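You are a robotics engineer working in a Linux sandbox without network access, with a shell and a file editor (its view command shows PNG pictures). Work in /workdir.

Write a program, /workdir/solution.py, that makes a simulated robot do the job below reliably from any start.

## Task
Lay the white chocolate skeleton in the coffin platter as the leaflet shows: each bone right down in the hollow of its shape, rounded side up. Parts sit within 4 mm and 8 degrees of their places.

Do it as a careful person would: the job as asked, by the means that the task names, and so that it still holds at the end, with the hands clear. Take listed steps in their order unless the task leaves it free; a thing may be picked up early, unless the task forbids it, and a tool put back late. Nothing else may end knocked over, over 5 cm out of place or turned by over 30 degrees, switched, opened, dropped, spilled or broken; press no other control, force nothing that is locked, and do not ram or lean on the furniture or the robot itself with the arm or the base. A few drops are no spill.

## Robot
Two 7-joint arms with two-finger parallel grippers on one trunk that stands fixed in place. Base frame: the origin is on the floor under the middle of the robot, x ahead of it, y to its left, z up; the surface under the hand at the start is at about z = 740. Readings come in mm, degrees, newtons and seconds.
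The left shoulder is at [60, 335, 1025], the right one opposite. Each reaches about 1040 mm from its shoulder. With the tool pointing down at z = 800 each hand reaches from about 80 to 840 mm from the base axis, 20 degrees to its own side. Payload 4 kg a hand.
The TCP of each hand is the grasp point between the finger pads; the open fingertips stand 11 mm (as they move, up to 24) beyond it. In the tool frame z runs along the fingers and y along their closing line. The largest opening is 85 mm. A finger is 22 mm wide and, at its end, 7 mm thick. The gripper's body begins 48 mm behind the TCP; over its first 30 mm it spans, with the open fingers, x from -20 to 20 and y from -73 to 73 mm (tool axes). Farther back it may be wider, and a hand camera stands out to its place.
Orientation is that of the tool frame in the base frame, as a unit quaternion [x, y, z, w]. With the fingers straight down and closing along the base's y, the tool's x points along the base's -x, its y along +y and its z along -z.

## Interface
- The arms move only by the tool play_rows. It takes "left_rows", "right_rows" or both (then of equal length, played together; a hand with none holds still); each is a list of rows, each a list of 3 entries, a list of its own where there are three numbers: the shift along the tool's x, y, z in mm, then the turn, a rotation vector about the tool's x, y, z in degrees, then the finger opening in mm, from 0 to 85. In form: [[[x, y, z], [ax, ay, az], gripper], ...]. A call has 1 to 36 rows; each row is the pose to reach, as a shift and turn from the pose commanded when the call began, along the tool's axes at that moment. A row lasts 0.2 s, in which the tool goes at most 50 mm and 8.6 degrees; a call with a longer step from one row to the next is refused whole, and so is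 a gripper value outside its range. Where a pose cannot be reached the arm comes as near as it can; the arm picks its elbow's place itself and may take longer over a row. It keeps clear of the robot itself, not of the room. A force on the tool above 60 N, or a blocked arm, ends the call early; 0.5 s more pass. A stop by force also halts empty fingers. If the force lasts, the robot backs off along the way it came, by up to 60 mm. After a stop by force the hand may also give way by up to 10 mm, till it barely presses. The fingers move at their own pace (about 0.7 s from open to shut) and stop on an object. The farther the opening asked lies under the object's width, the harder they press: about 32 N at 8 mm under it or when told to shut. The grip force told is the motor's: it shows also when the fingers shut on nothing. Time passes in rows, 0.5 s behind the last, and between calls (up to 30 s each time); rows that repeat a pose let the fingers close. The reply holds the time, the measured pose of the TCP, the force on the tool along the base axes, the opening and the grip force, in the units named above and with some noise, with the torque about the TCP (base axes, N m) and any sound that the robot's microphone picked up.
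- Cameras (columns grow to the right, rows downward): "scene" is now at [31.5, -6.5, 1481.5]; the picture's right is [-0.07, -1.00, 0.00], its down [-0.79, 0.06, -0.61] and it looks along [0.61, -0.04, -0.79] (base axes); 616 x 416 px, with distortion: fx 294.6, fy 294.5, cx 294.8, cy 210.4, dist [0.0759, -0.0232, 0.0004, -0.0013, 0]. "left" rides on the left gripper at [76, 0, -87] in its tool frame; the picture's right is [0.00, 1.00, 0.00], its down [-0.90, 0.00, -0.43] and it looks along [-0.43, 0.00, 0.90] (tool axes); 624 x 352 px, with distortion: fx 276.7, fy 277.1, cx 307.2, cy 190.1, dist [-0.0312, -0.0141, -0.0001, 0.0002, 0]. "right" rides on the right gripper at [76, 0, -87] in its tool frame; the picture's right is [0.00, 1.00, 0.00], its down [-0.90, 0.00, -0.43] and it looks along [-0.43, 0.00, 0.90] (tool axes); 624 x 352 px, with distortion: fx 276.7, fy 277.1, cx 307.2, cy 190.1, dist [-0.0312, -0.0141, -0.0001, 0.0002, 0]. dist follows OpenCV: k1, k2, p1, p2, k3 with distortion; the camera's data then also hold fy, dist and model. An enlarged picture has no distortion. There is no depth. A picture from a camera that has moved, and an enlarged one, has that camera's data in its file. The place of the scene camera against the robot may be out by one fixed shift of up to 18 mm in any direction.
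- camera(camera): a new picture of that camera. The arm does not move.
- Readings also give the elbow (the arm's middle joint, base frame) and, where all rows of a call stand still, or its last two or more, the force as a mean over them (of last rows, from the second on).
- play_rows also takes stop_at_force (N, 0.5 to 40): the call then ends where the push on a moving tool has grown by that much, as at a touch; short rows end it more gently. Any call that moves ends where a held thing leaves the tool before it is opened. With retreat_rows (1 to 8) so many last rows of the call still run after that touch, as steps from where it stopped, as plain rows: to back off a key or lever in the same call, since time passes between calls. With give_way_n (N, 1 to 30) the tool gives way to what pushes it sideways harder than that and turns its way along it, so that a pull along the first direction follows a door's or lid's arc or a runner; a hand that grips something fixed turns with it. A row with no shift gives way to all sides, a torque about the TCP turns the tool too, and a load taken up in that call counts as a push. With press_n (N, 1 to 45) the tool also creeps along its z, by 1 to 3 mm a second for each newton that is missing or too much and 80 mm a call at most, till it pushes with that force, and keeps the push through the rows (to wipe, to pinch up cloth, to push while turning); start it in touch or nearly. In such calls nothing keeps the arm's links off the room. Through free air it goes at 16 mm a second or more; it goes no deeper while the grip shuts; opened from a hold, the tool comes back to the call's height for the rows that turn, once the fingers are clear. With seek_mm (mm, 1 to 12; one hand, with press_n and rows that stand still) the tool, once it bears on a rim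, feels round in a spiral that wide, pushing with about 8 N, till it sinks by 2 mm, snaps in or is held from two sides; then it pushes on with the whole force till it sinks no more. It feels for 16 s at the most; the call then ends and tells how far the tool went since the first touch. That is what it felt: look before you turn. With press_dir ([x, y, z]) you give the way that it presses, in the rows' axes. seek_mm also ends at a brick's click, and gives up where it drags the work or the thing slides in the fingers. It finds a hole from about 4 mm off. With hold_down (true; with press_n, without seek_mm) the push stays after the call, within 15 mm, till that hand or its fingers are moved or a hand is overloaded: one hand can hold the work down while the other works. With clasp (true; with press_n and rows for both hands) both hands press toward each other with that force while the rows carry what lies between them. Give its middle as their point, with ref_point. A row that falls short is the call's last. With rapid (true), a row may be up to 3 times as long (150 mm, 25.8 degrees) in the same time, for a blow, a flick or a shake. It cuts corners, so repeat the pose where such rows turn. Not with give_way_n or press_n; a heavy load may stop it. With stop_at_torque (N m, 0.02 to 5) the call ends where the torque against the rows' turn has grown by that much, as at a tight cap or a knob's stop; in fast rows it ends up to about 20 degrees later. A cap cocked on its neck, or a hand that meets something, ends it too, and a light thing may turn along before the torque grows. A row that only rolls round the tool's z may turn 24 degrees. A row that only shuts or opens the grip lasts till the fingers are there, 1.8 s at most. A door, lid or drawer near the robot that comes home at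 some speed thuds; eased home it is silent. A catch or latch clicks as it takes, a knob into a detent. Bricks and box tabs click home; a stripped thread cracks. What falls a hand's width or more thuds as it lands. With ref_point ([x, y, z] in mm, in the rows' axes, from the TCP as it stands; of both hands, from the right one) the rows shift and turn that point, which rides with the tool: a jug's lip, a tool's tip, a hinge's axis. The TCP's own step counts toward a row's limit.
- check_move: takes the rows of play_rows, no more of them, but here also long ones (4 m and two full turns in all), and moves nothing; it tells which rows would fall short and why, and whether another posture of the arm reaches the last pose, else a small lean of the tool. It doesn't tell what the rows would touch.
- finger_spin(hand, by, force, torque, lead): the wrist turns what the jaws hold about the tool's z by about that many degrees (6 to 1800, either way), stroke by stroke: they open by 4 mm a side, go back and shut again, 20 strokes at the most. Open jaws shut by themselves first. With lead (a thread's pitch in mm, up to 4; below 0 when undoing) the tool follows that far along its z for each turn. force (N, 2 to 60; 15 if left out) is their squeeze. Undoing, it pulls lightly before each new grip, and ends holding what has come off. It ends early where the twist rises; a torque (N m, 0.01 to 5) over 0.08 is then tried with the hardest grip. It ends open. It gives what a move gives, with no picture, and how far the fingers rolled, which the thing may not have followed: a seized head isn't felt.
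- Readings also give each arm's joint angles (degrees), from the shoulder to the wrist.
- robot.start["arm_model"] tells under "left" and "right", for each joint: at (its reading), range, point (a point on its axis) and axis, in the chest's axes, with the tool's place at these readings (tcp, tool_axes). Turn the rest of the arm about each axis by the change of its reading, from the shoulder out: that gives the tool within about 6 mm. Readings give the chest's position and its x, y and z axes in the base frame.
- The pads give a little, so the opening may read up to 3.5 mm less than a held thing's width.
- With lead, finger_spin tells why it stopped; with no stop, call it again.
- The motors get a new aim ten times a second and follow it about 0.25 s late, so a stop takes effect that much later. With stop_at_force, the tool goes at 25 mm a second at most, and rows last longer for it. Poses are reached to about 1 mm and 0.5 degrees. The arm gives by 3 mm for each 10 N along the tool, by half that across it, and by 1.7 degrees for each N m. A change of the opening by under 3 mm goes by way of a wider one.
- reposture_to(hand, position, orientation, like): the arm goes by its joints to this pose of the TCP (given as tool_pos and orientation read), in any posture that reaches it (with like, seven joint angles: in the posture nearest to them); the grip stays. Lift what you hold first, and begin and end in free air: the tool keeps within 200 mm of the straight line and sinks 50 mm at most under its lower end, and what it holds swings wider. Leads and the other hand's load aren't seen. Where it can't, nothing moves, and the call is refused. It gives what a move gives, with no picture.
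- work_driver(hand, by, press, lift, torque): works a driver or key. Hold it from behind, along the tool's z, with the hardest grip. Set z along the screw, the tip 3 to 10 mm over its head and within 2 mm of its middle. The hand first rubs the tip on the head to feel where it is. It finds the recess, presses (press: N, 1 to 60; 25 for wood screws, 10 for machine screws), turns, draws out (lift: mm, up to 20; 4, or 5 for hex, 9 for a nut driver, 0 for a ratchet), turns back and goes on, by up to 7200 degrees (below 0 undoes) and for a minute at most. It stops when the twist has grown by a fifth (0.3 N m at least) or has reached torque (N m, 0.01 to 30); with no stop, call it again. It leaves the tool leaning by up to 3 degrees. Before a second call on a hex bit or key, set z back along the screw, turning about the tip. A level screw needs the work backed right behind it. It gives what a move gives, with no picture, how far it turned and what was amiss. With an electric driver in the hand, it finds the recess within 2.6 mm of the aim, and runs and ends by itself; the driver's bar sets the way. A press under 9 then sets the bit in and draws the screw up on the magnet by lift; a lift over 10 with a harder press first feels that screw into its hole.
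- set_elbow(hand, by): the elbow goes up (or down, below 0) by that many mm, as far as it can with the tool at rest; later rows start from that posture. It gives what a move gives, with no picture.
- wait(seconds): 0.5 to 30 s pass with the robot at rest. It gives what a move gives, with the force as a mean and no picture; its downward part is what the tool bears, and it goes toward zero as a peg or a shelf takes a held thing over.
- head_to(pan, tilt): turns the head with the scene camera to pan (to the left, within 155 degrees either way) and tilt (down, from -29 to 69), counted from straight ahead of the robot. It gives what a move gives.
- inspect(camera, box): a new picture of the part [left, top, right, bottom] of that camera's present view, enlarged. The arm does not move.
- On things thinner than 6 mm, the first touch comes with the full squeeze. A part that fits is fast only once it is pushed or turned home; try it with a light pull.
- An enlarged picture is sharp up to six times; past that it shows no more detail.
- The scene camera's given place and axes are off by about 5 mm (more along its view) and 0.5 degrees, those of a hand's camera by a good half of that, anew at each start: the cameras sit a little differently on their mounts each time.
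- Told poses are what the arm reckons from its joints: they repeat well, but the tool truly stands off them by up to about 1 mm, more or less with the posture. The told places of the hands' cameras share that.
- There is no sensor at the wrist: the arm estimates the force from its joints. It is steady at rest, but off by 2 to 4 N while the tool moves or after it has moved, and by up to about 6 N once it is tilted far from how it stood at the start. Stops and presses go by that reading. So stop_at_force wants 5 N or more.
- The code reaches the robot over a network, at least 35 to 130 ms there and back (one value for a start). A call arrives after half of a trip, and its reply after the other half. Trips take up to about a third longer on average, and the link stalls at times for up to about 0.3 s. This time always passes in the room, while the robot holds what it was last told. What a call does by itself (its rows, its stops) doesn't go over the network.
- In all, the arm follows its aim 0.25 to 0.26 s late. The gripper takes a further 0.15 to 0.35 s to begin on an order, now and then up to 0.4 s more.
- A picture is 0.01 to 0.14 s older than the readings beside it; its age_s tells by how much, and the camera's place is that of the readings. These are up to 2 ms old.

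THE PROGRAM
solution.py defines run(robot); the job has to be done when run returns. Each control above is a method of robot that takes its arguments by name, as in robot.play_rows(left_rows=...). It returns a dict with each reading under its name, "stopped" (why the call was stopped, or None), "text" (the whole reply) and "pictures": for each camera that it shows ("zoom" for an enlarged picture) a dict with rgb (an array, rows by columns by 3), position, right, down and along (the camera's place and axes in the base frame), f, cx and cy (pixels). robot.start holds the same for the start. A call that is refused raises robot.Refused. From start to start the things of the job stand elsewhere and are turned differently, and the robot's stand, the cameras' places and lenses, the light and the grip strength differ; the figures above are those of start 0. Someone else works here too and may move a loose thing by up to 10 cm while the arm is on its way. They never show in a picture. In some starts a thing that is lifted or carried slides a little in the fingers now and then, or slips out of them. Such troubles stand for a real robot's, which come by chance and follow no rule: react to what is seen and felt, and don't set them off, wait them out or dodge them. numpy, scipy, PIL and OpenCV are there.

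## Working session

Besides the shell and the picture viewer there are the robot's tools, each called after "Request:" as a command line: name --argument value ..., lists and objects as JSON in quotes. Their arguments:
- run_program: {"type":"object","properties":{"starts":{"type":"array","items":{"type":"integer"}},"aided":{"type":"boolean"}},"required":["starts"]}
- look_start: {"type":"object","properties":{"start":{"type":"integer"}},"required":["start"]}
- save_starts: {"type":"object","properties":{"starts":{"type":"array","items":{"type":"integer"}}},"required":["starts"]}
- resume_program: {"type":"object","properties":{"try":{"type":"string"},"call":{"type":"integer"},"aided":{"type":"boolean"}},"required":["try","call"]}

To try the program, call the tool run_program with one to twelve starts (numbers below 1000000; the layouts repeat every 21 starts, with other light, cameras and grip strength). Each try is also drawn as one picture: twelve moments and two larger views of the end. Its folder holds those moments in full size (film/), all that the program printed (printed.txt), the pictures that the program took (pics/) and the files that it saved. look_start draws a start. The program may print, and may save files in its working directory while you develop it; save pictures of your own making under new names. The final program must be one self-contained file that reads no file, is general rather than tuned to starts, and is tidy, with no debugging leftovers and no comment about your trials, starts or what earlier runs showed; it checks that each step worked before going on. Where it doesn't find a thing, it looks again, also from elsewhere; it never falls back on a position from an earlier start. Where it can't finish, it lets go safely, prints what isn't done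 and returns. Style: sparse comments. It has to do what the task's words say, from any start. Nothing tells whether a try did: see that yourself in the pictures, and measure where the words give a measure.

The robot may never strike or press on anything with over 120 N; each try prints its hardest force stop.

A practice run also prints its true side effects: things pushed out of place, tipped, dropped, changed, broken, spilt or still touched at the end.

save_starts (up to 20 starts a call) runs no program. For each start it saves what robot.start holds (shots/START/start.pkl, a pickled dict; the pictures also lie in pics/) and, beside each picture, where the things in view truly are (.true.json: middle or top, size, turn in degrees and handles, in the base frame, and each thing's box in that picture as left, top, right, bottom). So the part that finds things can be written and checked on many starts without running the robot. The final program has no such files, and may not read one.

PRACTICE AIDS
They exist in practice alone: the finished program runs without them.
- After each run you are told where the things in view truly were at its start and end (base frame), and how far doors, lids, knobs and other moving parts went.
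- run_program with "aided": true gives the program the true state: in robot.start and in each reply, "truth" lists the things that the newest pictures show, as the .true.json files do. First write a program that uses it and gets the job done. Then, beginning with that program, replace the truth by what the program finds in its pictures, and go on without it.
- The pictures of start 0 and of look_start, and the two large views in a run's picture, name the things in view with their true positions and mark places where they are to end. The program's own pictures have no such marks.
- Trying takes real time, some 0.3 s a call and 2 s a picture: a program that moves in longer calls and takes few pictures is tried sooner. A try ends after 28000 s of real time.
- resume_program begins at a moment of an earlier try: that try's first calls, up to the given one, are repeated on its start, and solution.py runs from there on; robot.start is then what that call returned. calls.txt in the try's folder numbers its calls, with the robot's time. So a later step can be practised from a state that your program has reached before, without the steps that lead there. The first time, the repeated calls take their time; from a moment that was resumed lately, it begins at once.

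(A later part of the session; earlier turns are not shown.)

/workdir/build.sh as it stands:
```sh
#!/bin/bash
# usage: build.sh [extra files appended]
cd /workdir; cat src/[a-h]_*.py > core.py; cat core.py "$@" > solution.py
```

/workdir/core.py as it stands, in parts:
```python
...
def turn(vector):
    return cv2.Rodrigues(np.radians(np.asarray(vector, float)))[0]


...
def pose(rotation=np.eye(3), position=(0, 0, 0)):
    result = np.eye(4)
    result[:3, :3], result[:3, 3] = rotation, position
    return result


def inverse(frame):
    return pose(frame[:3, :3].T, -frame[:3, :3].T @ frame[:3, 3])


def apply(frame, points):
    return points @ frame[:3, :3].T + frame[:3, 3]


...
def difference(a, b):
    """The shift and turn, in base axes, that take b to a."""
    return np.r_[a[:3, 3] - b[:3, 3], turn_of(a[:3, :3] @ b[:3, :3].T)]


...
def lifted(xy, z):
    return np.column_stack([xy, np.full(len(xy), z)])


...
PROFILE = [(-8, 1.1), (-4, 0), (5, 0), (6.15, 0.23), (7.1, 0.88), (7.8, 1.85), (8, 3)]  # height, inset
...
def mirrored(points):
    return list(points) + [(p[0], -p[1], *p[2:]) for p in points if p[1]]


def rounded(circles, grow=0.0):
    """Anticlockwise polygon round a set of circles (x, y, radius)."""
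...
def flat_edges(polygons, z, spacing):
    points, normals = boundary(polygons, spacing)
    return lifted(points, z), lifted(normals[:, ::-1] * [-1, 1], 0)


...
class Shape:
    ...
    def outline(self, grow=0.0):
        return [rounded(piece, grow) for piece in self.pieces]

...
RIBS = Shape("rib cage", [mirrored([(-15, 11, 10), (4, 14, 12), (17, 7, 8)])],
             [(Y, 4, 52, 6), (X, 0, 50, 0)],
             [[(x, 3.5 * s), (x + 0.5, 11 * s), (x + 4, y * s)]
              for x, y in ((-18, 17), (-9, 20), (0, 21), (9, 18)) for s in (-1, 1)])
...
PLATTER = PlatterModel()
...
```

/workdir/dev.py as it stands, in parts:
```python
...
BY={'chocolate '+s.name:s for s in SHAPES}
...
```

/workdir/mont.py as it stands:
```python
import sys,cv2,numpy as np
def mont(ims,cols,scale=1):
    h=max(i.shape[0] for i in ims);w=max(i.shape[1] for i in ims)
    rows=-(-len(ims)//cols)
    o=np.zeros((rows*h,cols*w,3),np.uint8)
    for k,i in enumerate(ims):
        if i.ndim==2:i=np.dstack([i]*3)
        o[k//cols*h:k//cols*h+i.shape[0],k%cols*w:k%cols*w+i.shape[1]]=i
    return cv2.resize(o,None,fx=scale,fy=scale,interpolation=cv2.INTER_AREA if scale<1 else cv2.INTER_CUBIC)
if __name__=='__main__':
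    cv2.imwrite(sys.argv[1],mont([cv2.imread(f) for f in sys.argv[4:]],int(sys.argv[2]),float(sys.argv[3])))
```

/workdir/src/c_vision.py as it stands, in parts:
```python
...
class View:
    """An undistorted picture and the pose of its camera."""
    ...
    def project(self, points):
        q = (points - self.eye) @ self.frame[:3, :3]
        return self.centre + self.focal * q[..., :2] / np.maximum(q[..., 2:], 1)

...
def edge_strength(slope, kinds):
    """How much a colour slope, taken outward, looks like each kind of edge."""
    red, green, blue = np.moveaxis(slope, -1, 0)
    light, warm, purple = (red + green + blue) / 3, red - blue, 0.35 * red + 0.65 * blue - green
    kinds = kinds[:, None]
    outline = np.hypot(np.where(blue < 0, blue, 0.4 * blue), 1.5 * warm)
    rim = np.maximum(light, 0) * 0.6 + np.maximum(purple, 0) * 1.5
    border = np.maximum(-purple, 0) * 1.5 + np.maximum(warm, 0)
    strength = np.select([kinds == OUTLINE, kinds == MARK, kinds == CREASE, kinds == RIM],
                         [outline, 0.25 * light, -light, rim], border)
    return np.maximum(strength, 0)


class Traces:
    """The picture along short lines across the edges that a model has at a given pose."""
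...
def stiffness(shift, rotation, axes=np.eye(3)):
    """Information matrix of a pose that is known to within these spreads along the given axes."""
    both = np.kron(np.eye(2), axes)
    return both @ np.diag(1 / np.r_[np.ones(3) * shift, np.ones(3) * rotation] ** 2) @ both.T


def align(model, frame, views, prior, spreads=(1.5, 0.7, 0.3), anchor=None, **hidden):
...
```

View /workdir/pics/a.png

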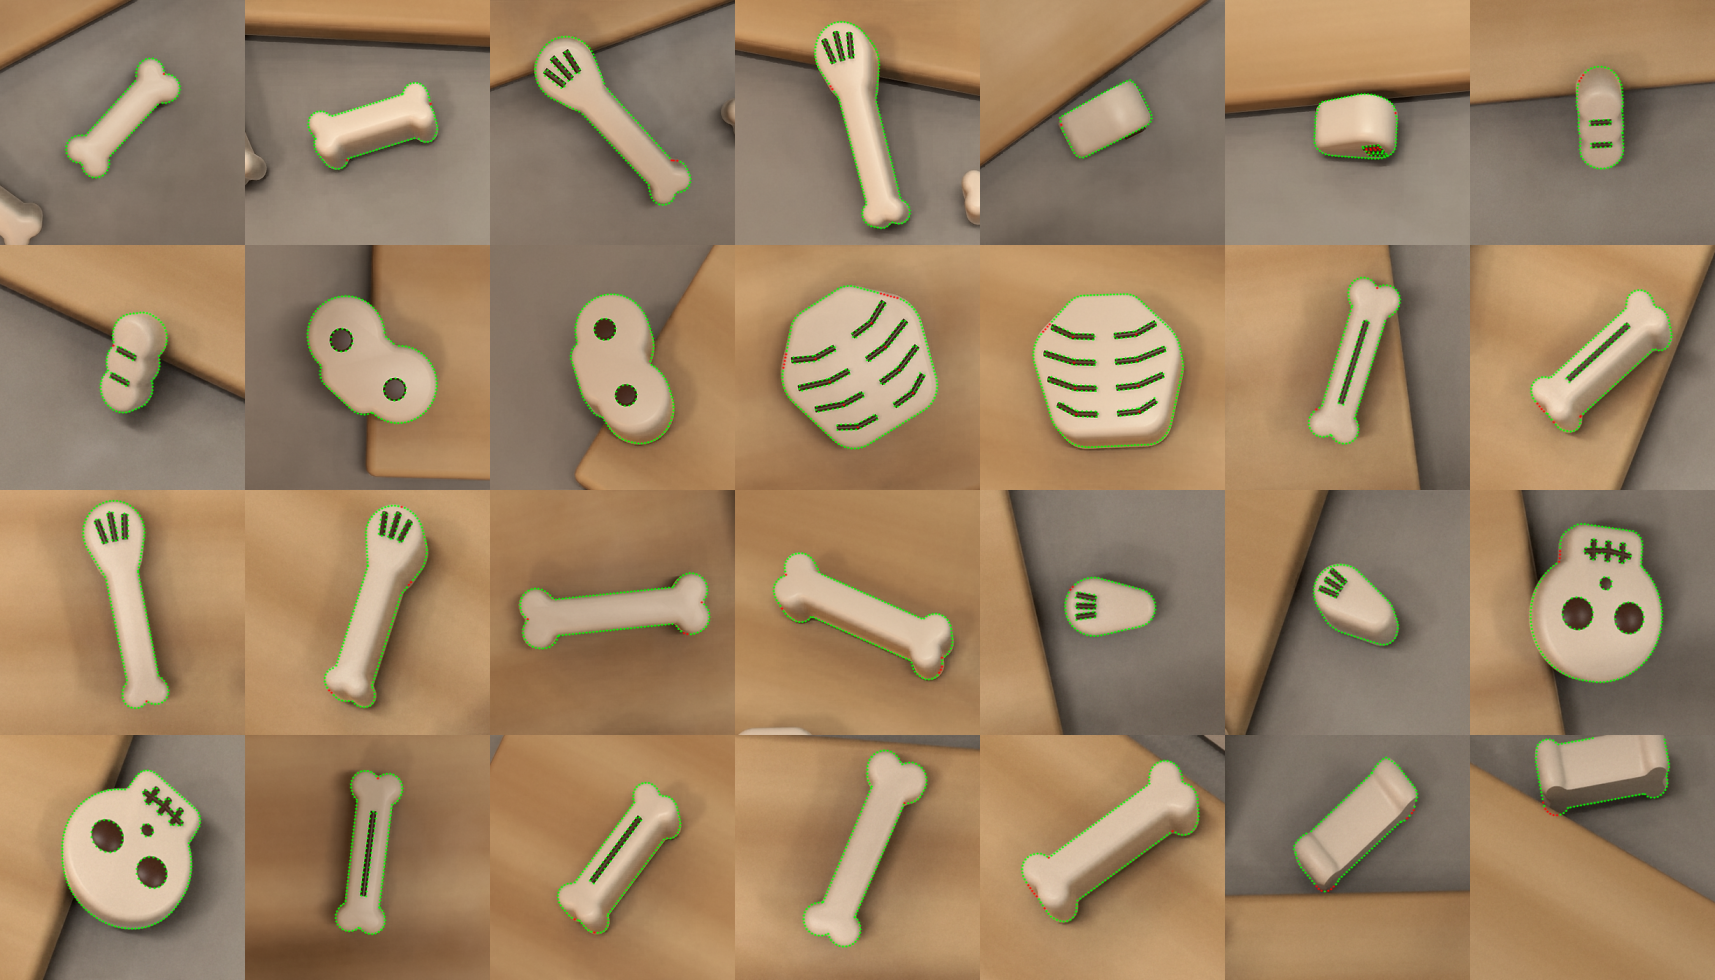

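```bash
cd /workdir; sed -i 's/\[outline, 0.25 \* light, -light, rim\]/[outline, 0.25 * light, np.maximum(-light, 0.6 * light), rim]/' src/c_vision.py; ./build.sh
cat > t4.py <<'E'
from dev import *
import core
K=pickle.load(open('fits006.pkl','rb'))
D=[(t,n,F,[View(p,c) for p,c in vs]) for t,n,F,vs in K]
def rebuild(s):
    s.solids=[np.vstack([lifted(rounded(p,-i),z) for z,i in core.PROFILE]) for p in s.pieces]; s.crease=flat_edges(s.outline(-core.PROFILE[0][1]),-8,1.2)
def sharp(sel):
    tot=[]
    for t,n,F,V in D:
        if not sel(t): continue
        s=BY['chocolate '+n]; rebuild(s)
        for v in V:
            f=align(s,F,[v],stiffness(.7,1),(.7,.3,.2)); tr=Traces(v,s,f.frame,3)
            tot+=list(np.log(np.clip((tr.odds*np.exp(-.5*(tr.offsets/.6)**2)).max(1),.5,8)))
    return round(np.mean(tot),3)
def prof(ci,ch,r,h=None):
    h=h or r; core.PROFILE=[(-8,ci),(-8+ch,0)]+[(8-h+h*np.sin(a),r-r*np.cos(a)) for a in np.linspace(0,np.pi/2,5)]
for ci in (1.0,1.2,1.5):
    o=[]
    for ch in (1.2,2,3,4): prof(ci,ch,3); o.append(sharp(lambda t:t['tilt']>80))
    print('chamfer',ci,o)
for r in (2,2.5,3,3.5,4):
    o=[]
    for h in (2.5,3,4): prof(1.2,2,r,h); o.append((sharp(lambda t:t['tilt']>80),sharp(lambda t:t['tilt']<80 and ('shin' in t['name'] or 'pelv' in t['name']))))
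    print('round',r,[tuple(map(float,x)) for x in o])
prof(1.2,2,3)
x=np.array([11,10,4,12,7,8.]); mk=lambda x:[mirrored([(-25+x[1],x[0],x[1]),(x[2],26-x[3],x[3]),(25-x[5],x[4],x[5])])]
def ev(x): RIBS.pieces=mk(x); return sharp(lambda t:'rib' in t['name'])
b=ev(x)
for it in range(3):
    for d in list(np.eye(6))+[np.array([.75,-1,0,0,0,0]),np.array([0,0,0,0,.5,-1])]:
        for sg in (1,-1,.5,-.5):
            v=ev(x+sg*d)
            if v>b: b=v;x=x+sg*d
    print(b,mk(x)[0][:3])
E
python3 t4.py | sed 's/np.float64//g'
cat > t5.py <<'E'
from dev import *
ims=[]
for r in ('006_start11','006_start19'):
    L,M=pickle.load(open(f'runs/{r}/log.pkl','rb'))
    v=View(L[4]['pic']); l=v.log
    if r[-1]=='9':
        P=pose(turn(-90*Z),(650,-44,766)); f=align(PLATTER,P,[View(L[2]['pic'])],stiffness(30,.5),(10,7,5,3,2,1,.5)); print(difference(f.frame,P),f.share)
        v.frame=P@inverse(f.frame)@v.frame; v.eye=v.frame[:3,3]
        px=(np.array([[671,627],[1001,620],[1020,359],[652,364]])-[523.6,354.5])/.85
        mk=lambda x:apply(pose(turn(Z*x[2])@turn(Y*x[3]),(x[0],x[1],740)),np.array([[0,x[4]/2,0],[0,-x[4]/2,0],[0,-x[4]/2,x[5]],[0,x[4]/2,x[5]]]))
        o=least_squares(lambda x:(v.project(mk(x))-px).ravel(),[850,-40,0,15,400,300]); print(o.x,o.fun)
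    for v in (v,View(L[0]['pic'])):
        l=v.log
        ims+=[np.clip(a,0,255).astype('u1') for a in ((l[...,2]-4.2)*220,(l[...,0]-l[...,2])*300,(.35*l[...,0]+.65*l[...,2]-l[...,1])*300+80)]
cv2.imwrite('pics/a.png',mont(ims,6,.45))
E
python3 t5.py
```

```text
chamfer 1.0 [(1.587), (1.589), (1.54), (1.487)]
chamfer 1.2 [(1.593), (1.614), (1.556), (1.507)]
chamfer 1.5 [(1.32), (1.378), (1.319), (1.278)]
round 2 [(1.61, 1.983), (1.609, 1.985), (1.6, 1.958)]
round 2.5 [(1.615, 1.984), (1.612, 1.976), (1.604, 1.905)]
round 3 [(1.62, 1.983), (1.614, 1.969), (1.588, 1.825)]
round 3.5 [(1.615, 1.984), (1.608, 1.962), (1.567, 1.775)]
round 4 [(1.598, 1.981), (1.592, 1.951), (1.526, 1.746)]
1.97 [((-14.0), (10.25), (11.0)), ((4.5), (13.0), (13.0)), ((17.0), (7.0), (8.0))]
1.97 [((-14.0), (10.25), (11.0)), ((4.5), (13.0), (13.0)), ((17.0), (7.0), (8.0))]
1.97 [((-14.0), (10.25), (11.0)), ((4.5), (13.0), (13.0)), ((17.0), (7.0), (8.0))]
[ -7.04 -11.25  11.62   0.2   -0.05  -0.33] 0.9992313604919293
[842.31 -93.39  -1.15  30.72 423.61 302.78] [-0.25  0.13 -0.12 -0.12  0.1  -0.1   0.23  0.09]
```

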